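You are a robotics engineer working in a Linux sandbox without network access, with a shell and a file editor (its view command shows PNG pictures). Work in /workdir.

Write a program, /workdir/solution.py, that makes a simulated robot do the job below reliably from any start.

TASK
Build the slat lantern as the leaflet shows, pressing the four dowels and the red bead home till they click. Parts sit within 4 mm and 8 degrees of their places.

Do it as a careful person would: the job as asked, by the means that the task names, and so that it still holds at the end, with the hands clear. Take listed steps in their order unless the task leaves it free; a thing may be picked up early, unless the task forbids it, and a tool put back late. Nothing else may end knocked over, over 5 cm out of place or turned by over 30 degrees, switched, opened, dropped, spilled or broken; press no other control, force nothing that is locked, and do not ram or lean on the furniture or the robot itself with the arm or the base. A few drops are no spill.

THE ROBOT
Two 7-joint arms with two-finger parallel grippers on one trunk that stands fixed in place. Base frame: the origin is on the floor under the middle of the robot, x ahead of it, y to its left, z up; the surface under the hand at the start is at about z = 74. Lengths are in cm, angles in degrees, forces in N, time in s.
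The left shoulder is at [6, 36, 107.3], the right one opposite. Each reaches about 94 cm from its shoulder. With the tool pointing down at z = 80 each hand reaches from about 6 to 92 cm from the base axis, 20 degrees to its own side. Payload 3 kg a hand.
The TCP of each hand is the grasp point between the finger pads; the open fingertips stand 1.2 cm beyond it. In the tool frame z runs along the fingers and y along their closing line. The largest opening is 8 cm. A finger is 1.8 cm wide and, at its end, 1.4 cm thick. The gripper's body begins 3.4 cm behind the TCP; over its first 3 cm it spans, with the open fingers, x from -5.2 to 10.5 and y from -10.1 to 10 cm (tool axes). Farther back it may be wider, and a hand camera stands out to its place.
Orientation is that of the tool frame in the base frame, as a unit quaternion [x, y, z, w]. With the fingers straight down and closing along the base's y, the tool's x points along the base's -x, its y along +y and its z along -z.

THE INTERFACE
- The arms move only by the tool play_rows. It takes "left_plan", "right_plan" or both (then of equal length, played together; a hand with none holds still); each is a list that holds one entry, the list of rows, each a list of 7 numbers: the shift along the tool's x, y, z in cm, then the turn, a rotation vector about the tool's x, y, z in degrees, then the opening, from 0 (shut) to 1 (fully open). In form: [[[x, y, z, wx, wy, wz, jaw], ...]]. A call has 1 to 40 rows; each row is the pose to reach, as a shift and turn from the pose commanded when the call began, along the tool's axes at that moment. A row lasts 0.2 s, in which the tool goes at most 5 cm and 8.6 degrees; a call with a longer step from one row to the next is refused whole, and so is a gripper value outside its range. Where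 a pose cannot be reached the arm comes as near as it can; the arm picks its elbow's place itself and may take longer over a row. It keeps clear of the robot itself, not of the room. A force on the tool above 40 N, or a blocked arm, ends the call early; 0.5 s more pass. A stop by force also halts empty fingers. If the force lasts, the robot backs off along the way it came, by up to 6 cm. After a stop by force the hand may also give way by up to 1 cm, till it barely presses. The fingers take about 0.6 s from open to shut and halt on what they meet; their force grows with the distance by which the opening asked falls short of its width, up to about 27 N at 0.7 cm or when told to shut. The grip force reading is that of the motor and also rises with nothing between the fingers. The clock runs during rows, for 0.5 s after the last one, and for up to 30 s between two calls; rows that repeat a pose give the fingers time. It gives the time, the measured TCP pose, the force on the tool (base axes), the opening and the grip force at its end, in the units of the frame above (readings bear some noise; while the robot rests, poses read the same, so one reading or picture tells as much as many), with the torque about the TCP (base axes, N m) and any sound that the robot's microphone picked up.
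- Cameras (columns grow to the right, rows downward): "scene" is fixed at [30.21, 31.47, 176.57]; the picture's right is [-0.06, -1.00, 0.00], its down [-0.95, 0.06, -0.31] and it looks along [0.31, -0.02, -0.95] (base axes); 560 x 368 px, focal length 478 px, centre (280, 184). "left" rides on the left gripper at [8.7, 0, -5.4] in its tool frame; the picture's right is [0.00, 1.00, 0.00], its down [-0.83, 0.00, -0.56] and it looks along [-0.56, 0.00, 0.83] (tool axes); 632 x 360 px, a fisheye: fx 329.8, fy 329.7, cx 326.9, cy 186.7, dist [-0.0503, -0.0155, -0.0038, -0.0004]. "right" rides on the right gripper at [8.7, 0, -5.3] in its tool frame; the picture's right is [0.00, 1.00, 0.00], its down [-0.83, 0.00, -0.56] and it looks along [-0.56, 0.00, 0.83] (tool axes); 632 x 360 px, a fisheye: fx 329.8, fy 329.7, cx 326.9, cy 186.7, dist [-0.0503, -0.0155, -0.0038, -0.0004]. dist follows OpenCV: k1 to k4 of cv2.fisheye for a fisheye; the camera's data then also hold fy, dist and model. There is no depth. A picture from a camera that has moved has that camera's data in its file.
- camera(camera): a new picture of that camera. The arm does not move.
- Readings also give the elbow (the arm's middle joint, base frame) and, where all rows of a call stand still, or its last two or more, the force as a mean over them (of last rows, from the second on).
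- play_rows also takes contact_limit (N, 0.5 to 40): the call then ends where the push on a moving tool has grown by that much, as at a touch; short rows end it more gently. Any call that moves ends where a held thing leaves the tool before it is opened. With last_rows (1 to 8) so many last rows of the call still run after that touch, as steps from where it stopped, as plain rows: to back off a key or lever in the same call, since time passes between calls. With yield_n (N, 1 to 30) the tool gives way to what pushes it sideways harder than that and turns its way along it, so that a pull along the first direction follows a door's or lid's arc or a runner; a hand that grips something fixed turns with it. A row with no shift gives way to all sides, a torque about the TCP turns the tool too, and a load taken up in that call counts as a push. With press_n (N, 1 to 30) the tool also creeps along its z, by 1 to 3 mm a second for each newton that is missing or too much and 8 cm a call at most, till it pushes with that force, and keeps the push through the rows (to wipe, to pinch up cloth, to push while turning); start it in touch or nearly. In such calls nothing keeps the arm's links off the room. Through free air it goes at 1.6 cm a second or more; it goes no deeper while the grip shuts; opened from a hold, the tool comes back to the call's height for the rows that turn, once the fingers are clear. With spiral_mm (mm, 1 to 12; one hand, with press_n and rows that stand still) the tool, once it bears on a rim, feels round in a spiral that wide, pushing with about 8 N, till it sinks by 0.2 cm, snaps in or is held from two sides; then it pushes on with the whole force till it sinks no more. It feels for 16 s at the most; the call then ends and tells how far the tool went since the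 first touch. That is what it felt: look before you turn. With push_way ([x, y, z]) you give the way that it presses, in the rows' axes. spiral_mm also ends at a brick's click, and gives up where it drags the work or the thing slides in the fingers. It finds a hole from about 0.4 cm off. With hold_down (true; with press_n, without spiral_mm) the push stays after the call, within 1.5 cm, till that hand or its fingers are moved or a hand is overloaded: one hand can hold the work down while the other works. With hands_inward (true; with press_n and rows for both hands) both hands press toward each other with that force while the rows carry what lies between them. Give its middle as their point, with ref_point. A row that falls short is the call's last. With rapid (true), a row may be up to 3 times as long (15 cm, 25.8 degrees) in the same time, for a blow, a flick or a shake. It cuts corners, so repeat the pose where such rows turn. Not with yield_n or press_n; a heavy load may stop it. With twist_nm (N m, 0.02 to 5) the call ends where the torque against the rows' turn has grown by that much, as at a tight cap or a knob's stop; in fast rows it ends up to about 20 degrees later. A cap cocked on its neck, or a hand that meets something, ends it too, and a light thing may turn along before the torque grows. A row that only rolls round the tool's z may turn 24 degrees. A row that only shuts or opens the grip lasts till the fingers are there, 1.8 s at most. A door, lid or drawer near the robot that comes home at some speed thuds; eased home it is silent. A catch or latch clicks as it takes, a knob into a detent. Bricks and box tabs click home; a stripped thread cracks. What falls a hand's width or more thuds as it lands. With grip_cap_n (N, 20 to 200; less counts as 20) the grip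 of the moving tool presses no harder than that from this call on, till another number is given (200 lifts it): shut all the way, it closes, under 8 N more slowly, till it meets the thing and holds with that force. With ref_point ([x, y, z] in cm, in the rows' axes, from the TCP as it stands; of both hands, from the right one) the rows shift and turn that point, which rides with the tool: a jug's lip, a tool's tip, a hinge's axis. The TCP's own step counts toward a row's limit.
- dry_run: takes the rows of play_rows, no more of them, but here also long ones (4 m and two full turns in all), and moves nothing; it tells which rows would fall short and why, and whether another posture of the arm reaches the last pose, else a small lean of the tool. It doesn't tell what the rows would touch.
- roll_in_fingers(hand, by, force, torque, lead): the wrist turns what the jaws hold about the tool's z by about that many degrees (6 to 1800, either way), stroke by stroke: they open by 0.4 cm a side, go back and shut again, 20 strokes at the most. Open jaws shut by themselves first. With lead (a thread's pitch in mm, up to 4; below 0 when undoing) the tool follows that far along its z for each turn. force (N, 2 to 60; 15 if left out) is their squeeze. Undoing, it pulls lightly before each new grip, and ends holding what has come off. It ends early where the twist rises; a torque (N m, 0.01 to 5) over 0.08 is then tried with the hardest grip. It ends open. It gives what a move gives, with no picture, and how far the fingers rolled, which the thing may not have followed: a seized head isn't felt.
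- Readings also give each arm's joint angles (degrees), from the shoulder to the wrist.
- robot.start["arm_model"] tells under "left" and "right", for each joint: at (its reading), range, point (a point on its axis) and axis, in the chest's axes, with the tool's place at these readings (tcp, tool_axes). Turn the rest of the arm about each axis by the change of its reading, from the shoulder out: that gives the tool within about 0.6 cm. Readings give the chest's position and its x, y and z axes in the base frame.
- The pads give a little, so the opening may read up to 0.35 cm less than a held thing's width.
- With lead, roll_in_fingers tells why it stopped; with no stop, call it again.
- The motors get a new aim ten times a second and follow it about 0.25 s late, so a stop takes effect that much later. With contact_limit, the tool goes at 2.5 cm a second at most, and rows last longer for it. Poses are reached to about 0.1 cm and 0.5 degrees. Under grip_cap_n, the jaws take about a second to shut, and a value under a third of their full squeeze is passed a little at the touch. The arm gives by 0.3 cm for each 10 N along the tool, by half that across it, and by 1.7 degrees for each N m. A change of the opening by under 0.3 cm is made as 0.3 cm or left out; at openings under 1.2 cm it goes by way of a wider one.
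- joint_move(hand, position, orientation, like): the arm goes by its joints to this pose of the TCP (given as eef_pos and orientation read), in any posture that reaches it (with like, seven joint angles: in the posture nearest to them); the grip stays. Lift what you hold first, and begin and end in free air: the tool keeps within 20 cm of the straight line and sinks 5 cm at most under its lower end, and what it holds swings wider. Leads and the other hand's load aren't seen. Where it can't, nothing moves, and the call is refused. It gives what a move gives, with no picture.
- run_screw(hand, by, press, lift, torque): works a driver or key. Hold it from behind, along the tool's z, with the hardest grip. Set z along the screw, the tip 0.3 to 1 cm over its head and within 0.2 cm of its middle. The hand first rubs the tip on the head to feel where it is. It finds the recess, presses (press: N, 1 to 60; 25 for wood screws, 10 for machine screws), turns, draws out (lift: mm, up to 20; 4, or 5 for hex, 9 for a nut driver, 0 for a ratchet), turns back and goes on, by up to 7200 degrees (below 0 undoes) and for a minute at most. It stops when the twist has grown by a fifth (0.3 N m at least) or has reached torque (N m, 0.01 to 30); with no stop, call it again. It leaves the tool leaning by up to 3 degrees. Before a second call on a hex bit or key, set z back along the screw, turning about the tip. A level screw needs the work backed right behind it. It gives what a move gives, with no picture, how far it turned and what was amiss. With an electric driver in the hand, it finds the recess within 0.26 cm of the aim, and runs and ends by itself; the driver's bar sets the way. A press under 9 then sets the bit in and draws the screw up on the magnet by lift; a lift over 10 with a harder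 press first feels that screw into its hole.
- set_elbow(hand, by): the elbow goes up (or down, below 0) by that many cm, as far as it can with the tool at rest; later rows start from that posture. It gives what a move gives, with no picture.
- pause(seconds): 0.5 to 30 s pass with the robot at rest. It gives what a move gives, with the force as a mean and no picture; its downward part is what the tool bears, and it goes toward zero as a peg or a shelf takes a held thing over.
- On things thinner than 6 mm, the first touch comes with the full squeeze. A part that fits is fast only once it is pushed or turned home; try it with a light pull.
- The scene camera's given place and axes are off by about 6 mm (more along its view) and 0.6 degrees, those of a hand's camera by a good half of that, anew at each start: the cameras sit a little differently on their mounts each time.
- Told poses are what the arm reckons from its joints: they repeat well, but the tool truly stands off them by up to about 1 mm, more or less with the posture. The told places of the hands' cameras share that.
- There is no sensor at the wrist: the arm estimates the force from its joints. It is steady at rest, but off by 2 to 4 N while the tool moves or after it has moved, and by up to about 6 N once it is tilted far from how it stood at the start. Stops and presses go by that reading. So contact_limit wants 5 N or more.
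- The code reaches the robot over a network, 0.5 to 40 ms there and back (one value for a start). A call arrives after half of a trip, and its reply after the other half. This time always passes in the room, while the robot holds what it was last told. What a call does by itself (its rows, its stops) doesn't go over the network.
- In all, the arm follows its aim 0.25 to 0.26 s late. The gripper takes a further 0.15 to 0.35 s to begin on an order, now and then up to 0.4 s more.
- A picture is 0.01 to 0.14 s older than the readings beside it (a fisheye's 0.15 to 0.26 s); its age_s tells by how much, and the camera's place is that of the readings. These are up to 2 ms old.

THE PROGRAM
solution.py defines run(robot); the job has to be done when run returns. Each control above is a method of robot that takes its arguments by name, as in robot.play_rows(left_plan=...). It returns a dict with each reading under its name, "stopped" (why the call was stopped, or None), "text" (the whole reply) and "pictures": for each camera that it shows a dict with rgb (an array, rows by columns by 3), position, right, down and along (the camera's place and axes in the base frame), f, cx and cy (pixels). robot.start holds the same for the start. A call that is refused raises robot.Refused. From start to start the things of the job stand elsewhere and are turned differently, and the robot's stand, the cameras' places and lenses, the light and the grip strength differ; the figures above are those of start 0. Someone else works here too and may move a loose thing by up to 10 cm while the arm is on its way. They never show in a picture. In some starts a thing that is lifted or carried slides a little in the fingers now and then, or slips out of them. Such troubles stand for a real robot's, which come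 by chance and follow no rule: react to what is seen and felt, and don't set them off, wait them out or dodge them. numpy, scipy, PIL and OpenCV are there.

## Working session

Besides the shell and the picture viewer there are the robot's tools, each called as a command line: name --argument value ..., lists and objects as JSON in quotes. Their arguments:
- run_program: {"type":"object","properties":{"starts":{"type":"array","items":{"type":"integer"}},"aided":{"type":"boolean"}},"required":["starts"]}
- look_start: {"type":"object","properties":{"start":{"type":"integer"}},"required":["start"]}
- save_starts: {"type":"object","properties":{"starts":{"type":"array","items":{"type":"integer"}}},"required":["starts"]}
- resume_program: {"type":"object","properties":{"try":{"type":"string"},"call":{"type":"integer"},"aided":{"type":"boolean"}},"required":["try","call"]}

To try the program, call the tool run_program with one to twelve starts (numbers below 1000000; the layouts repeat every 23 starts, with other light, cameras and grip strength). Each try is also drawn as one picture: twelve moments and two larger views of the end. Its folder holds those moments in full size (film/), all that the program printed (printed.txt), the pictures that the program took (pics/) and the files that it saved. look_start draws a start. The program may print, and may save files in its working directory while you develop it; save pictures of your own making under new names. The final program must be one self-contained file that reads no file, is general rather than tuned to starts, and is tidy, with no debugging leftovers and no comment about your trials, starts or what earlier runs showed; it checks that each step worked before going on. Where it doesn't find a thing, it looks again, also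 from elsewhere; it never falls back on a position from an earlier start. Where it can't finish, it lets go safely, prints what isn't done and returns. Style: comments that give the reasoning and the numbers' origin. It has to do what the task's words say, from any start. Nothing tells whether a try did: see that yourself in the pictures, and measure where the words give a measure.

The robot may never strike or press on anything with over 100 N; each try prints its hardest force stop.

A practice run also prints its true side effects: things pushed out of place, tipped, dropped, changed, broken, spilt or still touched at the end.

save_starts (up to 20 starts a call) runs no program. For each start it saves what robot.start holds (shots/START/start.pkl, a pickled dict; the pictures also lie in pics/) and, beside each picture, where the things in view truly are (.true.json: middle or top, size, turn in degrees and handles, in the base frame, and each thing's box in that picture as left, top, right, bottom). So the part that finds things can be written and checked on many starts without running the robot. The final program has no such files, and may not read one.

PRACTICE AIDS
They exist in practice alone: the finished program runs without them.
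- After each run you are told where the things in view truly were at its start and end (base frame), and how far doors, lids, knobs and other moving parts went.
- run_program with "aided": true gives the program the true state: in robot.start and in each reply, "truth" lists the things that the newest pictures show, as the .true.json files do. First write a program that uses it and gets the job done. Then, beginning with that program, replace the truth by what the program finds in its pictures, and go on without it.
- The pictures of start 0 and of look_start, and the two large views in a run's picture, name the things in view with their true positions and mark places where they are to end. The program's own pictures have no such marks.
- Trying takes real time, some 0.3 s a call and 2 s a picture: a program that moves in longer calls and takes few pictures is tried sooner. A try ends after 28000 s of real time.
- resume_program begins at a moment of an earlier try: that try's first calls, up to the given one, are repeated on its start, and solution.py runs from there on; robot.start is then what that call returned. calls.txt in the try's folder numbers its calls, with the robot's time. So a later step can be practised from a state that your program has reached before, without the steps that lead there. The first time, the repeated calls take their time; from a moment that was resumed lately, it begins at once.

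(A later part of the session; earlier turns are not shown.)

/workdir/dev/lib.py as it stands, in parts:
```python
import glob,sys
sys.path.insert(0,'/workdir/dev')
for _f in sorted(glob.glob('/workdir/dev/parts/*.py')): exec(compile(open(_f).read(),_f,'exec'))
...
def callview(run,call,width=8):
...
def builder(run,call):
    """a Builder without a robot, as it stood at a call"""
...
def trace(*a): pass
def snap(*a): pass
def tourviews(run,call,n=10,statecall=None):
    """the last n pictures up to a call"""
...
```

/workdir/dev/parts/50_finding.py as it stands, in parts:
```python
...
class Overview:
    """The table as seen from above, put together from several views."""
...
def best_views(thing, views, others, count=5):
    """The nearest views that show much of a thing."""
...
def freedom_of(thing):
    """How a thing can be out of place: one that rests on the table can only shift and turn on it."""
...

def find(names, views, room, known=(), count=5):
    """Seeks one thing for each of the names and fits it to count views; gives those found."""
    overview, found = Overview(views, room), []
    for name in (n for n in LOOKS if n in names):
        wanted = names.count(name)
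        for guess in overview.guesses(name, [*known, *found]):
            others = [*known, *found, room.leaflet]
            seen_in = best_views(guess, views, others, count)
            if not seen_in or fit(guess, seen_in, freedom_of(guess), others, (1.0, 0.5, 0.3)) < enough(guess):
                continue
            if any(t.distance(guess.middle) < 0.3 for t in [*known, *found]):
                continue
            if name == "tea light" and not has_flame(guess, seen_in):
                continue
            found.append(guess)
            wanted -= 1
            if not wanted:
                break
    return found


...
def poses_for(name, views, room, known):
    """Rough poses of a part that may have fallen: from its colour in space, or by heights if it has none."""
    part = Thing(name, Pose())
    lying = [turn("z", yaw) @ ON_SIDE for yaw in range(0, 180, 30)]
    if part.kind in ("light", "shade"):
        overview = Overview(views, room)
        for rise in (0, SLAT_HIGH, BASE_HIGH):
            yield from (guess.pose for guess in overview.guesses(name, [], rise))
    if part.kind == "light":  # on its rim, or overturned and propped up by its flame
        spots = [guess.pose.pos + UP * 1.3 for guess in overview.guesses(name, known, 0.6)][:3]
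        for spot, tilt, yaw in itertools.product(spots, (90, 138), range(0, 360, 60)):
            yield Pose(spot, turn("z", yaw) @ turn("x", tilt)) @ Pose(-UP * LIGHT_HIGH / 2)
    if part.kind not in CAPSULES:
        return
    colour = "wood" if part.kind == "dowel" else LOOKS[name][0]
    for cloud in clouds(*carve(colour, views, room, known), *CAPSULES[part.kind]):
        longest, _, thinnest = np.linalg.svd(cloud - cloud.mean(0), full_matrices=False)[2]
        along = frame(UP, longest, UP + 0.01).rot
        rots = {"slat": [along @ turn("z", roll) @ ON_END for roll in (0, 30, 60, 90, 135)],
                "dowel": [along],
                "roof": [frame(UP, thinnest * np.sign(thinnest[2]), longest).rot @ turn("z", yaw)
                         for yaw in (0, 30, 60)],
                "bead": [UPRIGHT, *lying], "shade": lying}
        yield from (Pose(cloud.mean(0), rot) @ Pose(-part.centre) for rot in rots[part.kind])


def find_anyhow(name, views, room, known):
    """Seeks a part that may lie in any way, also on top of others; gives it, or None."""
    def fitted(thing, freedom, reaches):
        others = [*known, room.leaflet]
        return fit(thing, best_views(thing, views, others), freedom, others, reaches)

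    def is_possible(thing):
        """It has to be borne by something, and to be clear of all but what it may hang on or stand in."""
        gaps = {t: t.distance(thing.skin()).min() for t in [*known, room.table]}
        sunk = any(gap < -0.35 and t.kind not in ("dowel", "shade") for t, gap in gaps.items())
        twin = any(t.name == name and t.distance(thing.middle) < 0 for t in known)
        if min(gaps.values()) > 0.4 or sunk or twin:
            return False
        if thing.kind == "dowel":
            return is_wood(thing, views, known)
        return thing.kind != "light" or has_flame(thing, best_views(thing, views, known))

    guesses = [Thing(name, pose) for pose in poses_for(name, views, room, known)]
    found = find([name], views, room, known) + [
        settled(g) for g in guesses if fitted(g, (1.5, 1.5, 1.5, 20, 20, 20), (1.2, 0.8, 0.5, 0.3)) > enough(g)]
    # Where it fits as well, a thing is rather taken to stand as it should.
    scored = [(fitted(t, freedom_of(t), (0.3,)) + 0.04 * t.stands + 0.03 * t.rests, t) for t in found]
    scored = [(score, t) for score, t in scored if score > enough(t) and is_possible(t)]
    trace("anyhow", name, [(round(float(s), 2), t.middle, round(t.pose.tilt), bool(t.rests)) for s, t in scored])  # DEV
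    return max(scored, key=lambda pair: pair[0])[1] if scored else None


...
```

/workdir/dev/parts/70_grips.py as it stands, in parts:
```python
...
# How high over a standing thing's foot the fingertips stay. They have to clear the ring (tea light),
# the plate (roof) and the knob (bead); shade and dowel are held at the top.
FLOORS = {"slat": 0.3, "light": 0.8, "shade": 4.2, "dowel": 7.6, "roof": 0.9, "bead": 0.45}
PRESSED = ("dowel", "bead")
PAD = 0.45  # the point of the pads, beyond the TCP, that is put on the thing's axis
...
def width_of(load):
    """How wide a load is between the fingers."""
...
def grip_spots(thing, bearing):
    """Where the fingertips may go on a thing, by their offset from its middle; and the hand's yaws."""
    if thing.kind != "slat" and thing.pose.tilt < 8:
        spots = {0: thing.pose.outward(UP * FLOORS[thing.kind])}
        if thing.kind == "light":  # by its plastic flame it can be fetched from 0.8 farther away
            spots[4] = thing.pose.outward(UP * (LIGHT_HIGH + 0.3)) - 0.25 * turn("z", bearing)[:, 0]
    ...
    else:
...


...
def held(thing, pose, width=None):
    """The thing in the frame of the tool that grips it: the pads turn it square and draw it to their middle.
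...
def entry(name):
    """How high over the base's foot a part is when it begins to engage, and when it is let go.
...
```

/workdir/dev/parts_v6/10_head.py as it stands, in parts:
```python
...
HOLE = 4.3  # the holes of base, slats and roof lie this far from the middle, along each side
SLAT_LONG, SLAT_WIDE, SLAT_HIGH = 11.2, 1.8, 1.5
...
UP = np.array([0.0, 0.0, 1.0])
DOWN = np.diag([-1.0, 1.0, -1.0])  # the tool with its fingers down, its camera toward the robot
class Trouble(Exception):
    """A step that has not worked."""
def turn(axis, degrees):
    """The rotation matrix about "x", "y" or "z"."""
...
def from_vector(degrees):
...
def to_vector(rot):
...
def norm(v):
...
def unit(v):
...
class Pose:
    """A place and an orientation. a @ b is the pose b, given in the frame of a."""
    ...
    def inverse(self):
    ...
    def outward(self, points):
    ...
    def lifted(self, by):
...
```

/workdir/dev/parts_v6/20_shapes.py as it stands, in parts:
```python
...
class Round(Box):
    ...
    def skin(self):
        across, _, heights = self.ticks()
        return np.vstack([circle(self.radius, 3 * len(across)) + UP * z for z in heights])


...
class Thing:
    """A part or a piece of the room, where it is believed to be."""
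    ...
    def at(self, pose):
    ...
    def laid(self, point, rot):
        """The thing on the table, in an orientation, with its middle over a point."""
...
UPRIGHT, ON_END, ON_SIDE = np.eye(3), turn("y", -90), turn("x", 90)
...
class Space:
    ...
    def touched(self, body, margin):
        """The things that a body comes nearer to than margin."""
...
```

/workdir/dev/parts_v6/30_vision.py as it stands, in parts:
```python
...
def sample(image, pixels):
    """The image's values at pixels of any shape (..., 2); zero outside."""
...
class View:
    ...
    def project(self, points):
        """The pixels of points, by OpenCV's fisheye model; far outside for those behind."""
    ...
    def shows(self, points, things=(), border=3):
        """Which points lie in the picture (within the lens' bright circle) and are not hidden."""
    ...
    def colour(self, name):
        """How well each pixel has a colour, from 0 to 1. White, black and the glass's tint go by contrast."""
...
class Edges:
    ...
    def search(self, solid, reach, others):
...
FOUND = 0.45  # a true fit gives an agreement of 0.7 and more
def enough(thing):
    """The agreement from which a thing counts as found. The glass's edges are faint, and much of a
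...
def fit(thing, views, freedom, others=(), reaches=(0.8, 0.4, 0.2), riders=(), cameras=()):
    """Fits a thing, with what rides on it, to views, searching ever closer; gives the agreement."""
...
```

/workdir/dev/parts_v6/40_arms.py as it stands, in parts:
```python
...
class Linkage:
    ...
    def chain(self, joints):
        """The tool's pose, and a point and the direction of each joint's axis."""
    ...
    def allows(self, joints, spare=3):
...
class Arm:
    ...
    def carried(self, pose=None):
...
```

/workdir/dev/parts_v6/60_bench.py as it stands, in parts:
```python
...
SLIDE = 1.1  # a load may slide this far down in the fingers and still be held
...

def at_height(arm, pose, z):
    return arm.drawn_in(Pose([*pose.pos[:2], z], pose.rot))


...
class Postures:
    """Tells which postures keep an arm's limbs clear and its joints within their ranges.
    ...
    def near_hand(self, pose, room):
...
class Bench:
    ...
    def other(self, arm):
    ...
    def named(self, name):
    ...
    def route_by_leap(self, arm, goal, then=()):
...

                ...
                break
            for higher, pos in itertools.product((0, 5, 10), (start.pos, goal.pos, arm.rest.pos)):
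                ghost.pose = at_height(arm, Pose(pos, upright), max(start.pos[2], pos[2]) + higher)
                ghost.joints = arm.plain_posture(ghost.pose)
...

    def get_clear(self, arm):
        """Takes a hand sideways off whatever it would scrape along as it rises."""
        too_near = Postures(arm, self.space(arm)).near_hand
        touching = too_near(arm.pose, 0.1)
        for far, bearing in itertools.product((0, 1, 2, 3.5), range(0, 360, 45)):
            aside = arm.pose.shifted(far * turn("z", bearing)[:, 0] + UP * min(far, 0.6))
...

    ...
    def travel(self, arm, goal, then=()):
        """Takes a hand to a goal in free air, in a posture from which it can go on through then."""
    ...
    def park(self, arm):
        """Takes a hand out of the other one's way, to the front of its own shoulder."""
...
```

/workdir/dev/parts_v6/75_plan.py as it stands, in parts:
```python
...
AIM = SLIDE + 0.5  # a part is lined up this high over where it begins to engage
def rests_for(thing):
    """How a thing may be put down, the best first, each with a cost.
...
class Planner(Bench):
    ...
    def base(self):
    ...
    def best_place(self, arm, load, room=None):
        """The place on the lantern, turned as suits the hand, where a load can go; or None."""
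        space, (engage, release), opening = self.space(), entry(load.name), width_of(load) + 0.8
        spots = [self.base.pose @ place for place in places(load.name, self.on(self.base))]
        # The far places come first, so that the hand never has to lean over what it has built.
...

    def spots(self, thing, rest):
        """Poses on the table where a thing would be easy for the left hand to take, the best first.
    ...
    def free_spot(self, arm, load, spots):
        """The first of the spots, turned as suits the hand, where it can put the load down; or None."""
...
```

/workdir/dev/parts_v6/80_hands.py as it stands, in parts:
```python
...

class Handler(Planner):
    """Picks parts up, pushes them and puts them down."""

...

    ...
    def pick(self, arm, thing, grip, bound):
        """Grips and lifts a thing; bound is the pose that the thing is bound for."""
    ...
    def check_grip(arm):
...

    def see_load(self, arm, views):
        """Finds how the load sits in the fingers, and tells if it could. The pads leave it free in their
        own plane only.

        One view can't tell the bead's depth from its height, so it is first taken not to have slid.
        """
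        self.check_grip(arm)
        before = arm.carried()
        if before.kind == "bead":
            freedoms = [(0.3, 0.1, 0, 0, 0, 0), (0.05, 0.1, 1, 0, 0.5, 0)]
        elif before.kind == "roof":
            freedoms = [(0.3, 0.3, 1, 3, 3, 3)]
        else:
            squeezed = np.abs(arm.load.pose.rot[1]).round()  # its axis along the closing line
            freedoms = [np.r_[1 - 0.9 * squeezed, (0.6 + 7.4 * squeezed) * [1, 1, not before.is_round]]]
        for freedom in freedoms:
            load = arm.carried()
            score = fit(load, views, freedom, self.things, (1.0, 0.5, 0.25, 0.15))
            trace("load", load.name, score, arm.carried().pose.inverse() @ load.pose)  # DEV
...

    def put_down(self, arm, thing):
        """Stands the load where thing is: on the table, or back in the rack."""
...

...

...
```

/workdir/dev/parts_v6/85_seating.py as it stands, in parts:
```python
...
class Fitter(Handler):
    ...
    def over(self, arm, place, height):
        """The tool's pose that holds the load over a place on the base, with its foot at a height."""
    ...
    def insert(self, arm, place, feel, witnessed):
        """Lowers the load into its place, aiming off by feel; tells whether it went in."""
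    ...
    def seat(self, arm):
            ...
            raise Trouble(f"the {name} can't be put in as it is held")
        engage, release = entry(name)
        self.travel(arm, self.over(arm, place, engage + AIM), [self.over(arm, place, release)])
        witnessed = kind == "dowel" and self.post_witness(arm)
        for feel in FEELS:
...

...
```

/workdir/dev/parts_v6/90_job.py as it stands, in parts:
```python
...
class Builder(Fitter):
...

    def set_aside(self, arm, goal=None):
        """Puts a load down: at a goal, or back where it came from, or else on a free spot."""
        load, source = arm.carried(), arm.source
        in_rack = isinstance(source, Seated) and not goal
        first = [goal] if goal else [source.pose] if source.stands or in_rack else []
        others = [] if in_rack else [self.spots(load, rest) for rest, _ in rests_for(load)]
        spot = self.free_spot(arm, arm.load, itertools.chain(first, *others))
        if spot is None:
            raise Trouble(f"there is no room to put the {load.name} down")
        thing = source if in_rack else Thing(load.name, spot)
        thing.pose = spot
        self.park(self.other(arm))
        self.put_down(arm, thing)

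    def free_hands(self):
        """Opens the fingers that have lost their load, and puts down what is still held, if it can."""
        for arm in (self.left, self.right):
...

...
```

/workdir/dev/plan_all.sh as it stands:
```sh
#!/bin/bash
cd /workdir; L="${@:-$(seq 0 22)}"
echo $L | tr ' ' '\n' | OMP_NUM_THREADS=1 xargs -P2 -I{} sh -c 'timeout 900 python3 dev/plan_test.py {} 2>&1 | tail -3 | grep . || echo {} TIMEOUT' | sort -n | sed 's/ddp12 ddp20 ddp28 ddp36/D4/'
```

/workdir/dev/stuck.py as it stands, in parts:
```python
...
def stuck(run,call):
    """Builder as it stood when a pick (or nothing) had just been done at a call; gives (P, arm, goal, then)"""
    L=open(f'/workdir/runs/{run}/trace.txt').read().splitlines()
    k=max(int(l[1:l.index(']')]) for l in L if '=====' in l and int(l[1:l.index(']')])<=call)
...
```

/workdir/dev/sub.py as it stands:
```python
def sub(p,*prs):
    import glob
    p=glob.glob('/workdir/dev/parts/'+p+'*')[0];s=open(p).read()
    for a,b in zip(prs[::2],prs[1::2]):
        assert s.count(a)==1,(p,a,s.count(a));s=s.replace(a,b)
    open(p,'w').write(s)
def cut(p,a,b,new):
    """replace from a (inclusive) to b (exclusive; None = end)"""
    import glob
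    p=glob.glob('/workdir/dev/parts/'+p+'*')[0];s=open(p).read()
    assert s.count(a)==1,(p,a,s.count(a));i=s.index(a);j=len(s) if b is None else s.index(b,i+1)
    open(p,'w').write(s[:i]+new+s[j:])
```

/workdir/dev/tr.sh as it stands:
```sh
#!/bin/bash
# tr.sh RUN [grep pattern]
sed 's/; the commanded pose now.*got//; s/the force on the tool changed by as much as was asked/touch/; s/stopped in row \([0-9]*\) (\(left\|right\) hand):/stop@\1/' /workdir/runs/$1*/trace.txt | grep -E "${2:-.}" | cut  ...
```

```bash
cd /workdir && cat > /tmp/e2.py <<'EOF'
import sys; sys.path.insert(0,'/workdir/dev')
from sub import *
cut('80','    def see_load(self','    def put_down','''    def see_load(self, arm, views):
        """Finds how the load sits in the fingers, and tells if it could."""
        self.check_grip(arm)
        best, found = FOUND, None
        for start, freedom, farthest in ways_to_sit(arm):
            load = copy.copy(start)
            score = fit(load, views, freedom, self.things, (1.0, 0.5, 0.25, 0.15))
            trace("load", load.name, score, arm.carried().pose.inverse() @ load.pose)  # DEV
            if score > best and norm(load.middle - start.middle) < farthest:
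                best, found = score, load
            if best > 0.52:  # false fits stay under this
                break
        if found:
            arm.load = found.at(arm.pose.inverse() @ found.pose)
        found or snap("noload", views, [arm.carried()])  # DEV
        return found is not None

''')
sub('80','''class Handler(Planner):''','''def ways_to_sit(arm):
    """Starts for a fit of the load, each with its freedom and with how far it may lead.

    The pads leave a load free in their own plane only: it may slide down and swing about them.
    One view can't tell the bead's depth from its height, so it is first taken not to have slid.
    """
    load, pads = arm.carried(), arm.pose @ Pose([0, 0, PAD])
    if load.kind == "bead":
        yield load, (0.3, 0.1, 0, 0, 0, 0), 0.4
        yield load, (0.05, 0.1, 1, 0, 0.5, 0), 1.5
        return
    squeezed = np.abs(arm.load.pose.rot[1]).round()  # its axis along the closing line
    freedom = np.r_[1 - 0.9 * squeezed, (0.6 + 7.4 * squeezed) * [1, 1, not load.is_round]]
    for slide, swung in [(0, 0), *itertools.product((0.8, 1.8), (0, -20, 20))]:
        pose = pads @ Pose(rot=turn("y", swung)) @ pads.inverse() @ load.pose.lifted(-slide)
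        yield load.at(pose), (0.3, 0.3, 1, 3, 3, 3) if load.kind == "roof" else freedom, 5


class Handler(Planner):''')
# deeper shade grip
sub('70','''# the plate (roof) and the knob (bead); shade and dowel are held at the top.
FLOORS = {"slat": 0.3, "light": 0.8, "shade": 4.2,''','''# the plate (roof) and the knob (bead). The smooth shade is taken as deep as the gripper's body allows.
FLOORS = {"slat": 0.3, "light": 0.8, "shade": 3.0,''',
'''        if thing.kind == "light":  # by its''','''        if thing.kind == "shade":  # a higher grip keeps the hand over more of what stands around
            spots[3] = spots[0] + 1.2 * UP
        if thing.kind == "light":  # by its''')
EOF
python3 /tmp/e2.py; grep -n "poor" dev/parts/75_plan.py
cat > /tmp/t1.py <<'EOF'
import sys; sys.path.insert(0,'/workdir/dev')
import lib
from lib import *
lib.trace=lambda *a: print('   ',a[1],round(float(a[2]),2),a[3].pos.round(2),to_vector(a[3].rot).round(1)) if a[0]=='load' else None
def t(run,call,name,pos,rv,w):
    b=builder(run,call);a=b.left
    b.loose=[x for x in b.loose if x.name!=name]
    a.load=Thing(name,Pose(pos,from_vector(rv)))
    v=callview(run,call,w);print(run,call,b.see_load(a,[v]),a.load.pose.pos.round(2),to_vector(a.load.pose.rot).round(1))
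t('025_start110',62,'shade',(-0.11,0,5.43),(0,179.8,0),5.8)
t('025_start110',64,'shade',(-0.11,0,5.43),(0,179.8,0),5.8)
EOF
python3 /tmp/t1.py
```

```text
133:            poor = thing.kind not in PRESSED and (abs(grip.offset) > 2 or grip.cost > 7)
134:            poor |= thing.kind != "dowel" and thing.pose.tilt > 30
135:            if not self.is_fresh(grip) or action == "build" and poor:
    shade 0.33 [-1.99  0.07  0.23] [-5.4 38.4 -0. ]
    shade 0.31 [-2.1  -0.07 -0.41] [ 2.5 30.8  0. ]
    shade 0.3 [ 2.43  0.88 -1.16] [  1.8 -17.2   0.3]
    shade 0.78 [-2.68 -0.01 -1.76] [-0.6 19.4  0.1]
025_start110 62 True [ 2.56 -0.01  7.2 ] [  -0.2 -160.7   -0.9]
    shade 0.25 [-3.77  0.13  1.79] [ 2.4 59.5  0. ]
    shade 0.17 [-1.55 -0.95 -0.03] [-9.5 23.7 -0. ]
    shade 0.11 [ 0.94 -1.26 -0.65] [-13.5 -10.2  -2.4]
    shade 0.31 [-4.72  0.27  1.69] [ 4.3 53.5 -0.8]
    shade 0.3 [-2.92  0.02 -1.01] [ 3.2 11.   0. ]
    shade 0.25 [ 0.72 -0.19 -1.82] [ -1.8 -25.3  -0.3]
    shade 0.34 [-5.32  0.12  1.94] [ 1.1 63.5 -0.2]
025_start110 64 False [-0.11  0.    5.43] [  0.  179.8   0. ]
```

```bash
cd /workdir && grep -n "AIM\|SLIDE" dev/parts/*.py dev/*.py | grep -v "^dev/parts_v"
```

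```text
dev/parts/60_bench.py:7:SLIDE = 1.1  # a load may slide this far down in the fingers and still be held
dev/parts/60_bench.py:35:        found |= space.touched(load.at((pose @ load.pose).lifted(-SLIDE)), room or FINGER_ROOM)
dev/parts/75_plan.py:7:AIM = SLIDE + 0.5  # a part is lined up this high over where it begins to engage
dev/parts/75_plan.py:85:                poses = [end.lifted(TABLE + z - spot.pos[2]) for z in (release, engage + AIM)]
dev/parts/80_hands.py:118:        self.travel(arm, lift_off(thing, planned).lifted(SLIDE), [planned])
dev/parts/85_seating.py:76:            goal = self.over(arm, place, entry(arm.load.name)[0] + AIM)
dev/parts/85_seating.py:149:        self.travel(arm, self.over(arm, place, engage + AIM), [self.over(arm, place, release)])
dev/parts/90_job.py:55:            height = entry(name)[0] + AIM
dev/plan_test.py:53:            tag+=go(P,A,e.lifted(1+SLIDE),[e]).replace('!','!carry');walk(A,[e,approach(e)[0]])
dev/plan_test.py:56:        tag+=go(P,A,e.lifted(entry(t.name)[0]+AIM-pl.pos[2])).replace('!','!carry');e=e.lifted(entry(t.name)[1]-pl.pos[2]);walk(A,[e,A.drawn_in(approach(e)[0])])
dev/stuck.py:14:        e=o.goal@A.load.pose.inverse();return P,A,lift_off(t,e).lifted(SLIDE),[e]
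dev/stuck.py:15:    en,rel=entry(t.name);return P,A,P.over(A,o.goal,en+AIM),[P.over(A,o.goal,rel)]
```

```bash
cd /workdir && cat > /tmp/e3.py <<'EOF'
import sys; sys.path.insert(0,'/workdir/dev')
from sub import *
sub('70','spots[3] = spots[0] + 1.2 * UP','spots[2] = spots[0] + 1.2 * UP')
sub('60','SLIDE = 1.1  # a load may slide this far down in the fingers and still be held\n','',
 '''def at_height(arm''','''def slide_of(name):
    """How far a load may slide down in the fingers and still be held."""
    return 1.8 if name == "shade" else 1.1


def at_height(arm''','lifted(-SLIDE)), room','lifted(-slide_of(load.name))), room')
sub('75','AIM = SLIDE + 0.5  # a part is lined up this high over where it begins to engage\n','''

def aim_height(name):
    """How high over the base's foot a part is lined up: still clear of it, should it slide."""
    return entry(name)[0] + slide_of(name) + 0.5
''','''        space, (engage, release), opening = self.space(), entry(load.name), width_of(load) + 0.8
''','''        space, opening = self.space(), width_of(load) + 0.8
        heights = (entry(load.name)[1], aim_height(load.name))
''','for z in (release, engage + AIM)]','for z in heights]')
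sub('80','lifted(SLIDE), [planned])','lifted(slide_of(thing.name)), [planned])')
sub('85','entry(arm.load.name)[0] + AIM)','aim_height(arm.load.name))','''        engage, release = entry(name)
        self.travel(arm, self.over(arm, place, engage + AIM), [self.over(arm, place, release)])
''','''        self.travel(arm, self.over(arm, place, aim_height(name)), [self.over(arm, place, entry(name)[1])])
''')
sub('90','''            height = entry(name)[0] + AIM
            self.pick(arm, thing, grip, (self.base.pose @ goal).lifted(height - goal.pos[2]))
''','''            self.pick(arm, thing, grip, (self.base.pose @ goal).lifted(aim_height(name) - goal.pos[2]))
''')
cut('90','    def set_aside','    def free_hands','''    def set_aside(self, arm, goal=None):
        """Puts a load down: at a goal, or back where it came from, or else on a free spot; at worst
        just as it hangs from an upright hand."""
        load, source = arm.carried(), arm.source
        first = [goal] if goal else [source.pose] if source.stands or isinstance(source, Seated) else []
        rests = [rest for rest, _ in rests_for(load)] + [DOWN @ arm.load.pose.rot]
        spot = self.free_spot(arm, arm.load, itertools.chain(first, *(self.spots(load, r) for r in rests)))
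        if spot is None:
            raise Trouble(f"there is no room to put the {load.name} down")
        in_rack = isinstance(source, Seated) and norm(spot.pos - source.pose.pos) < 0.1
        thing = source if in_rack else Thing(load.name, spot)
        thing.pose = spot
        self.park(self.other(arm))
        self.put_down(arm, thing)

''')
# 3 threaded loads
sub('60','''        """Takes a hand sideways off whatever it would scrape along as it rises."""
        too_near = Postures(arm, self.space(arm)).near_hand
        touching = too_near(arm.pose, 0.1)
''','''        """Takes a hand sideways off whatever it would scrape along as it rises, unless its load is
        threaded on something, which it would drag along."""
        space = self.space(arm)
        if arm.load and space.touched(arm.carried(), -0.3):
            return None
        too_near = Postures(arm, space).near_hand
        touching = too_near(arm.pose, 0.1)
''','''                break
            for higher, pos in''','''                break
            for higher, pos in () if postures.near_hand(start, 0.1) else''','''else itertools.product((0, 5, 10), (start.pos, goal.pos, arm.rest.pos)):''','''else itertools.product((0, 5, 10), (start.pos, goal.pos, arm.rest.pos)):''')
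EOF
python3 /tmp/e3.py; sed -i 's/e.lifted(1+SLIDE)/e.lifted(1+slide_of(t.name))/; s/entry(t.name)\[0\]+AIM/aim_height(t.name)/' dev/plan_test.py; sed -i 's/lifted(SLIDE)/lifted(slide_of(t.name))/; s/en+AIM/aim_height(t.name)/' dev/stuck.py; grep -n "for higher" -B6 -A10 dev/parts/60_bench.py
```

```text
223-        touching = postures.near_hand(arm.pose, 0.1)
224-        for rise in (0, 3, 7, 12):
225-            start = arm.drawn_in(arm.pose.lifted(rise))
226-            joints, twist = postures.run_through(arm.joints, [arm.pose, start])
227-            if twist == np.inf or any(postures.near_hand(p, 0.1) - touching for p in arm.line(arm.pose, start, 1)):
228-                break
229:            for higher, pos in () if postures.near_hand(start, 0.1) else itertools.product((0, 5, 10), (start.pos, goal.pos, arm.rest.pos)):
230-                ghost.pose = at_height(arm, Pose(pos, upright), max(start.pos[2], pos[2]) + higher)
231-                ghost.joints = arm.plain_posture(ghost.pose)
232-                steps = int(np.abs(ghost.joints - joints[-1]).max() / 3) + 2
233-                if postures.can_leap(joints[-1], ghost.joints, 12, steps):
234-                    onward = self.route(ghost, goal, then)
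235-                    if onward:
236-                        return [start, Leap(ghost.pose, ghost.joints), *onward]
237-        return None
238-
239-    def get_clear(self, arm):
```

```bash
cd /workdir && cat > /tmp/e4.py <<'EOF'
import sys; sys.path.insert(0,'/workdir/dev')
from sub import *
sub('60','''            for higher, pos in () if postures.near_hand(start, 0.1) else itertools''','''            if postures.near_hand(start, 0.1):
                continue
            for higher, pos in itertools''')
sub('50','''    if part.kind in ("light", "shade"):
        overview = Overview(views, room)
''','''    if part.kind in ("light", "shade", "roof"):
        overview = Overview(views, room)
''')
EOF
python3 /tmp/e4.py; dev/tr.sh 025_start96 '=====|TROUBLE|missing|anyhow' 200 | tail -28 | head -12
cat > /tmp/t2.py <<'EOF'
import sys; sys.path.insert(0,'/workdir/dev')
import lib,time
from lib import *
S=[]
lib.trace=lambda *a: S.append(a)
run='025_start96'
import re
cs=[int(l[1:l.index(']')]) for l in open(f'/workdir/runs/{run}/trace.txt') if 'missing roof' in l]
for c in cs[:4]:
    b=builder(run,c);b.loose=[t for t in b.loose if t.name!='roof'];V=tourviews(run,c);t0=time.time()
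    f=find_anyhow('roof',V,b.room,b.things);print(c,round(time.time()-t0),f and (f.middle,f.pose.tilt),S[-1][2])
EOF
python3 /tmp/t2.py
```

```text
[374] ===== roof : shift roof right [ 92.1  -18.04  74.  ] -44 0 3.90 (62.40,2.40,74.00 r[  0.   0. 180.])
[387] TROUBLE the right hand was stopped on its way (stop@10 the held thing left the tool; the commanded pose is now the measured one)
[410] anyhow roof []
[410] missing roof None None
[410] TROUBLE no roof is to be found
[432] anyhow roof []
[432] missing roof None None
[432] TROUBLE no roof is to be found
[454] anyhow roof []
[454] missing roof None None
[454] TROUBLE no roof is to be found
[477] anyhow roof []
410 6 (array([76.584,  0.84 , 77.888]), np.float64(19.417590740788366)) [(0.59, array([76.584,  0.84 , 77.888]), 19, False), (0.59, array([76.584,  0.837, 77.887]), 19, False), (0.59, array([76.584,  0.837, 77.887]), 19, False), (0.59, array([76.584,  0.84 , 77.888]), 19, False)]
432 7 None []
454 7 (array([76.593,  0.86 , 77.885]), np.float64(19.43941551966059)) [(0.53, array([76.593,  0.857, 77.884]), 19, False), (0.54, array([76.591,  0.859, 77.884]), 19, False), (0.54, array([76.593,  0.86 , 77.885]), 19, False)]
477 7 (array([76.577,  0.876, 77.897]), np.float64(19.502429001894964)) [(0.54, array([76.577,  0.876, 77.897]), 20, False), (0.54, array([76.578,  0.879, 77.898]), 19, False), (0.54, array([76.578,  0.879, 77.898]), 19, False)]
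```

```bash
cd /workdir && cat > /tmp/e5.py <<'EOF'
import sys; sys.path.insert(0,'/workdir/dev')
from sub import *
sub('50','''def find(names, views''','''def hole_evidence(slat, views, others):
    """Tells a slat's top from its side, which is nearly as wide: above 0 if the holes are seen where
    they should be, below 0 if they aren't. A hole is darker than the paint by 0.8 or so."""
    darker = []
    for view, x, top in itertools.product(views, (-HOLE, HOLE), (0, 1)):
        spots = slat.pose.outward([[x + aside, 0, top * SLAT_HIGH] for aside in (0, -0.9, 0.9)])
        facing = (2 * top - 1) * slat.pose.rot[:, 2] @ unit(view.pose.pos - spots[0])
        if facing > 0.4 and view.shows(spots, others).all():
            black = sample(view.colour("black"), view.project(spots))
            darker.append(black[0] - black[1:].mean())
    return np.clip(np.median(darker) - 0.3, -0.3, 0.3) if darker else 0.0


def find(names, views''')
EOF
python3 /tmp/e5.py
cat > /tmp/t3.py <<'EOF'
import sys; sys.path.insert(0,'/workdir/dev')
import lib,time,re
from lib import *
from fallen import cases,load
he=hole_evidence
def raw(slat,views,others):
    darker=[]
    for view, x, top in itertools.product(views, (-HOLE, HOLE), (0, 1)):
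        spots = slat.pose.outward([[x + aside, 0, top * SLAT_HIGH] for aside in (0, -0.9, 0.9)])
        facing = (2 * top - 1) * slat.pose.rot[:, 2] @ unit(view.pose.pos - spots[0])
        if facing > 0.4 and view.shows(spots, others).all():
            black = sample(view.colour("black"), view.project(spots))
            darker.append((round(float(facing),1),round(float(black[0] - black[1:].mean()),2)))
    return darker
for run in ['025_start111','025_start110','025_start96','025_start105']:
    b=builder(run,25);V=tourviews(run,24,11,25)
    for t in b.loose:
        if t.kind=='slat':
            o=[x for x in b.things if x is not t];vs=best_views(t,V,b.things)
            side=t.laid(t.middle,t.pose.rot@ON_SIDE)
            a=raw(t,vs,o);c=raw(side,vs,o)
            print(run[-3:],t.name[:3],round(float(np.median([x[1] for x in a])),2),len(a),'|',c and round(float(np.median([x[1] for x in c])),2),len(c),end=' ; ')
    print()
EOF
python3 /tmp/t3.py
```

```text
111 red 1.3 9 | -0.03 1 ; 111 red 0.71 9 | -0.01 4 ; 111 ora 1.5 9 | -0.03 1 ; 111 ora 1.16 10 | -0.02 4 ; 111 yel 1.06 6 | 0.01 4 ; 111 yel 1.04 9 | 0.0 3 ; 111 gre 1.22 7 | 0.0 5 ; 111 gre 0.89 9 | -0.01 5 ; 111 blu 1.0 8 | [] 0 ; 111 blu 1.23 10 | 0.01 2 ; 
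110 red 0.94 7 | -0.01 4 ; 110 red 0.74 9 | 0.0 5 ; 110 ora 1.17 9 | 0.04 4 ; 110 ora 1.33 8 | 0.01 3 ; 110 yel 1.02 7 | 0.01 4 ; 110 yel 1.13 9 | 0.01 3 ; 110 gre 0.92 9 | 0.01 2 ; 110 gre 1.16 7 | 0.01 5 ; 110 blu 1.18 10 | -0.04 2 ; 110 blu 1.46 8 | 0.0 3 ; 
t96 red 0.91 8 | -0.01 5 ; t96 red 0.57 9 | 0.01 4 ; t96 ora 1.2 9 | 0.01 4 ; t96 ora 1.36 9 | 0.01 5 ; t96 yel 1.03 7 | 0.0 4 ; t96 yel 1.1 9 | 0.01 3 ; t96 gre 1.26 9 | -0.03 4 ; t96 gre 0.74 10 | -0.01 4 ; t96 blu 1.14 10 | -0.03 2 ; t96 blu 1.2 8 | 0.01 4 ; 
105 red 0.88 9 | 0.01 5 ; 105 red 0.79 8 | 0.02 5 ; 105 ora 1.11 9 | 0.0 4 ; 105 ora 1.44 10 | -0.01 4 ; 105 yel 0.94 8 | 0.01 7 ; 105 yel 1.02 9 | 0.01 4 ; 105 gre 0.64 9 | 0.0 8 ; 105 gre 1.04 8 | 0.01 4 ; 105 blu 0.99 8 | -0.01 3 ; 105 blu 1.18 10 | -0.03 4 ; 
```

```bash
cd /workdir && cat > /tmp/e6.py <<'EOF'
import sys; sys.path.insert(0,'/workdir/dev')
from sub import *
sub('50','A hole is darker than the paint by 0.8 or so.','A hole is darker than the paint by 0.6 and more.',
'''    # Where it fits as well, a thing is rather taken to stand as it should.
    scored = [(fitted(t, freedom_of(t), (0.3,)) + 0.04 * t.stands + 0.03 * t.rests, t) for t in found]
    scored = [(score, t) for score, t in scored if score > enough(t) and is_possible(t)]
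''','''    scored = [(score, t) for score, t in zip(map(likelihood, found), found) if score > enough(t) and is_possible(t)]
''','''    guesses = [Thing(name, pose) for pose in poses_for''','''    def likelihood(thing):
        """Where it fits as well, a thing is rather taken to stand as it should."""
        score = fitted(thing, freedom_of(thing), (0.3,)) + 0.04 * thing.stands + 0.03 * thing.rests
        if thing.kind == "slat":
            score += 0.4 * hole_evidence(thing, best_views(thing, views, known), known)
        return score

    guesses = [Thing(name, pose) for pose in poses_for''')
EOF
python3 /tmp/e6.py
cat > /tmp/t4.py <<'EOF'
import sys; sys.path.insert(0,'/workdir/dev')
import lib,time,re
from lib import *
S=[]
lib.trace=lambda *a: S.append(a)
for run,c,name,near in [('025_start111',84,'orange slat',(73.57,32.48)),('025_start114',249,'orange slat',(90.5,53.9))]:
    b=builder(run,c-5);t=min(b.named(name),key=lambda t:norm(t.pose.pos[:2]-near));b.loose.remove(t);V=tourviews(run,c);t0=time.time()
    f=find_anyhow(name,V,b.room,b.things);print(c,round(time.time()-t0),f and (f.middle,f.pose.tilt),S[-1][2])
EOF
python3 /tmp/t4.py; (python3 dev/fallen.py > /tmp/f23.txt 2>&1 &  python3 dev/fallen.py '024_start7' > /tmp/f24.txt 2>&1; wait); cut -c1-150 /tmp/f23.txt /tmp/f24.txt
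```

```text
84 3 (array([76.41, 33.55, 74.75]), np.float64(0.00011459665254114654)) [(0.95, array([76.412, 33.549, 74.75 ]), 0, True), (0.95, array([76.414, 33.55 , 74.75 ]), 0, True), (0.94, array([76.411, 33.55 , 74.75 ]), 0, True), (0.73, array([76.366, 33.484, 74.9  ]), 90, True), (0.73, array([76.366, 33.484, 74.9  ]), 90, True), (0.74, array([76.37 , 33.482, 74.9  ]), 90, True), (0.95, array([76.41, 33.55, 74.75]), 0, True), (0.95, array([76.41, 33.55, 74.75]), 0, True), (0.73, array([76.366, 33.485, 74.9  ]), 90, True), (0.74, array([76.366, 33.485, 74.9  ]), 90, True), (0.74, array([76.369, 33.481, 74.9  ]), 90, True)]
249 2 (array([93.57 , 52.546, 74.75 ]), np.float64(0.00011459665254114654)) [(0.86, array([93.57 , 52.546, 74.75 ]), 0, True)]
0 023_start49 60 tea light 6s (array([70.8, 12.9, 78.1]), 1, False) [(0.95, 70.8, 12.9, 78.1, 1), (0.95, 70.8, 12.9, 78.1, 1)] []
1 023_start50 60 tea light 6s (array([73.1,  4.2, 75.8]), 0, True) [(1.06, 73.1, 4.2, 75.8, 0), (1.07, 73.1, 4.2, 75.8, 0)] []
2 023_start50 178 dowel 11s (array([76.8, -4.1, 79.1]), 0, True) [(0.44, 76.8, -4.1, 79.1, 0), (0.42, 76.8, -4.1, 79.1, 0)] []
3 023_start50 251 dowel 10s (array([76.7, -4.2, 79.1]), 0, True) [(0.45, 76.7, -4.2, 79.1, 0), (0.44, 76.7, -4.2, 79.1, 0)] []
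4 023_start54 76 blue slat 4s (array([62.4, -2.1, 74.8]), 0, True) [(1.04, 62.4, -2.1, 74.8, 0), (1.04, 62.4, -2.1, 74.8, 0), (1.04, 62.4, -2.1, 74.8,
5 023_start54 212 dowel 7s (array([67.9,  3.7, 74.4]), 90, True) [(0.55, 67.9, 3.7, 74.4, 90), (0.55, 67.9, 3.7, 74.4, 90)] []
6 023_start57 88 blue slat 5s (array([54.5,  2.6, 74.8]), 0, True) [(1.18, 54.5, 2.6, 74.8, 0), (1.18, 54.5, 2.6, 74.8, 0), (1.18, 54.5, 2.6, 74.8, 0)
7 023_start57 311 green slat 5s (array([59.9, 24.1, 76.2]), 1, False) [(1.01, 60.0, 24.1, 76.2, 1), (0.86, 59.9, 24.1, 76.4, 36), (0.86, 59.9, 24.1, 7
8 023_start57 398 orange slat 3s (array([62.2, 23.1, 74.9]), 90, True) [(0.49, 62.1, 23.1, 75.4, 66), (0.77, 62.2, 23.1, 74.9, 90)] []
9 023_start58 76 blue slat 5s (array([66.8,  8.3, 76.9]), 8, False) [(1.09, 66.8, 8.3, 76.9, 8), (1.09, 66.8, 8.3, 76.9, 8), (1.09, 66.8, 8.3, 76.9, 8
10 023_start58 138 dowel 9s (array([77.1, -9.3, 79.1]), 0, True) [(0.5, 77.1, -9.3, 79.1, 0), (0.5, 77.1, -9.3, 79.1, 0)] []
11 023_start63 243 green slat 6s (array([59.6, 20.5, 75.7]), 19, False) [(0.98, 59.6, 20.5, 75.7, 19), (0.73, 59.6, 20.5, 75.8, 61), (0.73, 59.6, 20.5
12 023_start63 333 orange slat 3s (array([67.8, 27.6, 74.8]), 0, True) [(1.04, 67.8, 27.6, 74.8, 0), (1.04, 67.8, 27.6, 74.8, 0), (1.04, 67.8, 27.6, 7
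13 023_start63 369 orange slat 5s (array([71.5, 30.3, 75.9]), 16, False) [(0.88, 71.5, 30.3, 75.9, 16), (0.77, 71.5, 30.2, 75.9, 18), (0.59, 71.5, 30.
14 023_start63 485 green slat 4s (array([64.1, 23.9, 74.8]), 0, True) [(0.98, 64.1, 23.9, 74.8, 0), (0.97, 64.1, 23.9, 74.8, 0), (0.58, 64.1, 23.8, 74
15 023_start63 527 green slat 6s None [] []
0 024_start70 52 tea light 6s (array([55.9, -3.6, 75.8]), 0, True) [(1.0, 55.9, -3.6, 75.8, 0), (1.0, 55.9, -3.6, 75.8, 0)] []
1 024_start70 87 tea light 6s (array([64.6,  6.9, 75.8]), 0, True) [(1.05, 64.6, 6.9, 75.8, 0), (1.05, 64.6, 6.9, 75.8, 0), (1.05, 64.6, 6.9, 75.8, 0)
2 024_start70 201 dowel 10s (array([71.9, -6.4, 74.4]), 90, True) [(0.54, 71.9, -6.4, 74.4, 90), (0.55, 71.9, -6.4, 74.4, 90)] []
3 024_start70 324 dowel 8s (array([72. , -6.4, 74.4]), 90, True) [(0.56, 72.0, -6.4, 74.4, 90), (0.38, 82.9, -4.4, 75.7, 73), (0.38, 82.9, -4.4, 75.7,
4 024_start71 74 orange slat 4s (array([64. , 25.8, 74.8]), 0, True) [(0.86, 64.0, 25.8, 74.8, 0), (0.86, 64.0, 25.8, 74.8, 0), (0.52, 64.0, 25.8, 74.
5 024_start71 188 dowel 9s (array([73. ,  8.2, 79.1]), 0, True) [(0.96, 73.0, 8.2, 79.1, 0), (0.97, 73.0, 8.2, 79.1, 0)] []
6 024_start71 292 red slat 4s (array([64.4, 27.1, 76.6]), 32, False) [(0.7, 64.4, 27.1, 76.4, 12), (0.8, 64.4, 27.1, 76.6, 47), (0.8, 64.4, 27.1, 76.6
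7 024_start71 444 orange slat 4s (array([63.4,  1.2, 74.8]), 0, True) [(1.03, 63.4, 1.2, 74.8, 0), (1.03, 63.4, 1.2, 74.8, 0), (1.03, 63.4, 1.2, 74.8,
8 024_start71 494 yellow slat 6s (array([77. , 18.6, 83.8]), 89, False) [(0.73, 77.0, 18.6, 83.8, 12), (0.74, 77.0, 18.6, 83.8, 12), (1.01, 77.0, 18.6
9 024_start71 586 yellow slat 3s (array([64.7, 37.6, 74.8]), 0, True) [(1.08, 64.7, 37.6, 74.8, 0), (1.07, 64.7, 37.6, 74.8, 0), (1.08, 64.7, 37.6, 74
10 024_start71 653 green slat 7s (array([73.9, 26.2, 77.9]), 40, False) [(1.07, 73.9, 26.2, 77.9, 40), (1.07, 73.9, 26.2, 77.9, 40), (1.07, 73.9, 26.2
11 024_start71 718 blue slat 6s (array([65. , 16.4, 74.8]), 0, True) [(1.13, 65.0, 16.4, 74.8, 0), (1.13, 65.0, 16.4, 74.8, 0), (1.13, 65.0, 16.4, 74.
12 024_start71 785 blue slat 6s (array([66.7, 10.7, 74.8]), 0, True) [(1.13, 66.7, 10.7, 74.8, 0), (1.14, 66.7, 10.7, 74.8, 0), (0.84, 66.6, 10.7, 74.
13 024_start71 836 roof 8s (array([69.4,  3.9, 75.8]), 0, True) [(0.97, 69.4, 3.9, 75.8, 0), (0.96, 69.4, 3.9, 75.8, 0), (0.96, 69.4, 3.9, 75.8, 0), (
14 024_start72 76 blue slat 6s (array([60.5, 23.7, 74.8]), 0, True) [(1.07, 60.5, 23.7, 74.8, 0), (1.07, 60.5, 23.7, 74.8, 0), (0.69, 60.5, 23.8, 74.9
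15 024_start72 148 dowel 8s (array([70.8,  6.5, 79.1]), 0, True) [(0.91, 70.8, 6.5, 79.1, 0), (0.9, 70.8, 6.5, 79.1, 0)] []
16 024_start72 181 dowel 6s (array([67.4, 21.2, 79.1]), 0, True) [(0.86, 67.4, 21.2, 79.1, 0), (0.87, 67.4, 21.2, 79.1, 0), (0.88, 67.4, 21.2, 79.1, 0
17 024_start72 312 red slat 4s (array([62.8, 18.4, 75.9]), 13, False) [(1.01, 62.8, 18.4, 75.9, 13), (0.51, 62.8, 18.5, 76.1, 70), (0.69, 62.8, 18.4, 
18 024_start72 364 orange slat 3s None [] []
19 024_start72 399 orange slat 2s (array([59.5, 27.1, 74.8]), 0, True) [(0.95, 59.5, 27.1, 74.8, 0), (0.95, 59.5, 27.1, 74.8, 0), (0.95, 59.5, 27.1, 7
20 024_start72 590 yellow slat 4s (array([75.7, 35. , 74.8]), 0, True) [(1.05, 75.7, 35.0, 74.8, 0), (1.04, 75.6, 35.0, 74.8, 0), (1.04, 75.6, 35.0, 7
21 024_start72 626 yellow slat 4s (array([74.5, 33. , 74.8]), 0, True) [(1.01, 74.5, 33.0, 74.8, 0), (1.01, 74.5, 33.0, 74.8, 0), (1.01, 74.5, 33.0, 7
22 024_start73 74 orange slat 2s (array([62.4, -3.8, 74.8]), 0, True) [(0.83, 62.4, -3.8, 74.8, 0), (0.85, 62.4, -3.8, 74.8, 0), (0.85, 62.4, -3.8, 74
23 024_start73 136 dowel 7s (array([75.8, -8.3, 79.1]), 0, True) [(0.51, 75.8, -8.3, 79.1, 0), (0.49, 75.8, -8.3, 79.1, 0)] []
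24 024_start73 197 dowel 6s None [] []
25 024_start73 269 dowel 7s None [] []
26 024_start74 62 tea light 6s (array([73.2,  9.9, 78.1]), 1, False) [(0.95, 73.2, 9.9, 78.1, 1), (0.95, 73.2, 9.9, 78.1, 1)] []
27 024_start74 177 dowel 6s (array([69.4,  8.4, 79.1]), 0, True) [(0.84, 69.4, 8.4, 79.1, 0), (0.67, 69.4, 8.4, 80.0, 0)] []
28 024_start74 313 green slat 5s (array([74.5, 41. , 74.9]), 90, True) [(0.62, 74.6, 41.1, 74.8, 0), (0.64, 74.6, 41.1, 74.8, 0), (0.63, 74.6, 41.1, 7
29 024_start74 460 orange slat 3s (array([74.3, 30.9, 74.8]), 0, True) [(0.95, 74.3, 30.9, 74.8, 0), (0.95, 74.3, 30.9, 74.8, 0), (0.95, 74.3, 30.9, 7
30 024_start74 653 roof 7s (array([66.8,  4.2, 77.1]), 14, False) [(0.88, 66.8, 4.2, 77.1, 14), (0.88, 66.8, 4.2, 77.1, 14), (0.88, 66.8, 4.2, 77.1, 1
31 024_start75 50 tea light 6s (array([ 83.9, -18.6,  75.8]), 0, True) [(1.01, 83.9, -18.6, 75.8, 0), (1.0, 83.9, -18.6, 75.8, 0)] []
32 024_start75 119 blue slat 4s (array([64. ,  5.7, 74.8]), 0, True) [(1.19, 64.0, 5.7, 74.8, 0), (1.19, 64.0, 5.7, 74.8, 0), (1.19, 64.0, 5.7, 74.8, 
33 024_start75 183 dowel 6s (array([ 77.2, -10. ,  79.1]), 0, True) [(0.51, 77.2, -10.0, 79.1, 0), (0.51, 77.2, -10.0, 79.1, 0), (0.51, 77.2, -10.0, 7
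34 024_start75 269 dowel 6s (array([ 77.2, -10. ,  79.1]), 0, True) [(0.54, 77.2, -10.0, 79.1, 0), (0.49, 77.2, -10.0, 79.1, 0)] []
35 024_start76 60 tea light 7s (array([72.8, 12.7, 78.6]), 22, False) [(0.92, 72.8, 12.7, 78.6, 22), (0.92, 72.8, 12.7, 78.6, 22)] []
36 024_start76 185 dowel 7s None [] []
37 024_start76 289 green slat 5s (array([69.5, 37. , 76.3]), 0, False) [(0.91, 69.5, 37.0, 76.3, 0), (0.91, 69.5, 37.0, 76.3, 0), (0.69, 69.5, 37.0, 7
38 024_start76 363 orange slat 4s (array([62.9, 15.2, 74.9]), 90, True) [(0.61, 62.9, 15.2, 75.1, 12), (0.96, 62.9, 15.2, 74.9, 90), (0.96, 62.9, 15.2
39 024_start76 514 orange slat 3s (array([65.1, 23.7, 74.8]), 0, True) [(0.94, 65.1, 23.7, 74.8, 0), (0.94, 65.1, 23.7, 74.8, 0), (0.68, 65.1, 23.8, 7
40 024_start76 614 green slat 5s (array([66.4, 15.4, 79.2]), 58, False) [(1.05, 66.4, 15.4, 79.2, 58), (1.05, 66.4, 15.4, 79.2, 58), (0.74, 66.4, 15.4
41 024_start76 701 blue slat 6s (array([66. , 11.8, 74.8]), 0, True) [(1.19, 66.0, 11.8, 74.8, 0), (1.19, 66.0, 11.8, 74.8, 0), (0.76, 66.0, 11.8, 74.
42 024_start76 736 blue slat 5s (array([63.7, 13.5, 74.9]), 90, True) [(0.63, 63.7, 13.5, 74.8, 0), (0.63, 63.7, 13.5, 74.8, 0), (0.57, 63.7, 13.5, 74
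43 024_start76 762 blue slat 2s (array([79.4, 20. , 83.3]), 13, False) [(0.64, 79.4, 20.0, 83.3, 13), (0.56, 79.9, 19.8, 83.0, 43), (0.63, 80.0, 19.9,
44 024_start77 60 tea light 7s (array([71.5,  9.4, 78.1]), 1, False) [(0.93, 71.5, 9.4, 78.1, 1), (0.94, 71.5, 9.4, 78.1, 1)] []
45 024_start77 108 blue slat 3s (array([65.4,  4.1, 74.8]), 0, True) [(1.1, 65.4, 4.1, 74.8, 0), (1.1, 65.4, 4.1, 74.8, 0), (0.55, 65.4, 4.1, 74.9, 90
46 024_start77 135 shade 7s (array([61.7, 18.3, 77.3]), 0, True) [(0.8, 61.7, 18.3, 77.3, 0), (0.82, 61.7, 18.3, 77.3, 0), (0.82, 61.7, 18.3, 77.3, 0)
47 024_start77 167 shade 5s (array([60.4, 17.6, 76.9]), 90, True) [(0.9, 60.4, 17.6, 76.9, 90), (0.9, 60.4, 17.6, 76.9, 90), (0.9, 60.4, 17.6, 76.9, 9
48 024_start78 235 red slat 4s (array([72.7, 27.5, 74.8]), 0, True) [(1.15, 72.7, 27.5, 74.8, 0), (1.14, 72.7, 27.5, 74.8, 0), (1.14, 72.7, 27.5, 74.8
49 024_start78 270 red slat 5s (array([73.8, 24.6, 76.3]), 82, False) [(0.79, 73.8, 24.6, 76.3, 14), (0.79, 73.8, 24.6, 76.3, 14), (1.03, 73.8, 24.6, 
50 024_start78 385 orange slat 3s (array([74.7, 30.2, 74.8]), 0, True) [(1.01, 74.7, 30.2, 74.8, 0), (1.01, 74.7, 30.2, 74.8, 0), (1.01, 74.7, 30.2, 7
51 024_start78 435 yellow slat 4s (array([76.9, 28.4, 74.8]), 0, True) [(1.05, 76.9, 28.4, 74.8, 0), (1.05, 76.9, 28.4, 74.8, 0), (1.05, 76.9, 28.4, 7
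52 024_start78 470 yellow slat 3s (array([60.3, 44. , 74.8]), 0, True) [(1.07, 60.3, 44.0, 74.8, 0), (1.09, 60.3, 44.0, 74.8, 0), (0.84, 60.3, 43.9, 7
53 024_start78 591 green slat 6s (array([64.6, 15.2, 76.8]), 22, False) [(1.08, 64.6, 15.2, 76.8, 22), (1.08, 64.6, 15.2, 76.8, 22), (0.76, 64.6, 15.2
54 024_start78 654 blue slat 3s (array([62.9, 12.1, 74.8]), 0, True) [(1.18, 62.9, 12.1, 74.8, 0), (1.18, 62.9, 12.1, 74.8, 0), (1.18, 62.9, 12.1, 74.
55 024_start79 60 tea light 7s (array([74.5,  3.2, 75.2]), 135, False) [(0.81, 75.0, 3.7, 75.6, 111), (0.77, 75.0, 3.9, 75.4, 127), (0.95, 74.5, 3.2, 
```

```bash
cd /workdir && for r in runs/02[0-5]*; do python3 - "$r" <<'EOF'
import sys,re
r=sys.argv[1];L=open(r+'/trace.txt').read().splitlines();n=0;last=None;out=[]
for i,l in enumerate(L):
    m=re.search(r'===== .* : (\w+) (.*) (left|right) \[(.*?)\]',l)
    if m: n+=1;last=(m.group(1),m.group(2),m.group(4))
    if "isn't where it was" in l or 'fingers missed' in l or 'met something' in l:
        nx=next((x for x in L[i:] if '] missing' in x),'')
        out.append(f"#{n} {last[1]} {last[2][:12]} {'W' if 'where' in l else 'M'} -> {nx.split('missing')[-1][:34]}")
    m=re.search(r'\] refit (.*?) ([01]\.\d\d) \[(.*?)\]',l)
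    if m and float(m.group(2))>.45 and max(abs(float(x)) for x in m.group(3).split())>0.9: out.append(f"#{n} refit {m.group(1)} {m.group(3)}")
if out: print(r[5:],out[0])
EOF
done
```

```text
020_start14 #2 blue slat 75.69 25.21  M ->  ['blue slat'] [('blue slat', arra
020_start15 #21 bead 60.81 13.51  W ->  [] []
020_start2 #5 refit base -2.62 -0.1   0.  
020_start9 #18 blue slat 61.6  32.47  W ->  ['blue slat'] [('blue slat', arra
022_start47 #22 blue slat 61.07 33.04  W ->  ['blue slat'] [('blue slat', arra
022_start49 #12 refit yellow slat  1.13 -1.49  0.  
022_start54 #14 yellow slat 74.85 36.97  M ->  ['yellow slat'] [('yellow slat', 
022_start57 #9 red slat 62.43 43.96  M ->  ['red slat'] [('red slat', array(
022_start58 #3 shade 57.77  4.66  W ->  [] []
023_start58 #8 dowel 79.49 -8.32  M -> 
024_start70 #1 tea light 60.04  4.62  W ->  tea light (55.88,-3.58,74.00 r[0.
024_start71 #12 red slat 64.29 26.71  M ->  orange slat (63.38,1.18,74.00 r[ 
024_start75 #1 tea light  77.22 -18.4 W ->  tea light (83.91,-18.57,74.00 r[0
024_start77 #4 shade 60.03 13.27  W ->  shade (61.67,18.26,74.00 r[ 0.   
025_start111 #3 orange slat 73.57 32.48  W ->  orange slat (76.33,34.23,74.90 r[
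025_start113 #9 refit red slat -0.29 -1.53  0.  
025_start114 #11 orange slat 90.5  53.93  M ->  orange slat (74.01,17.70,77.90 r[
025_start92 #5 tea light 88.04 -1.67  M ->  tea light (93.33,-8.85,74.00 r[0.
025_start96 #24 bead 58.92 38.33  M ->  bead (67.22,34.33,74.00 r[0. 0. 0
```

```bash
cd /workdir && time dev/plan_all.sh | cut -c1-330
```

```text
Still running in the background as job /tmp/bash_jobs.1000/5e9df6d97460 (pid 12671).
```

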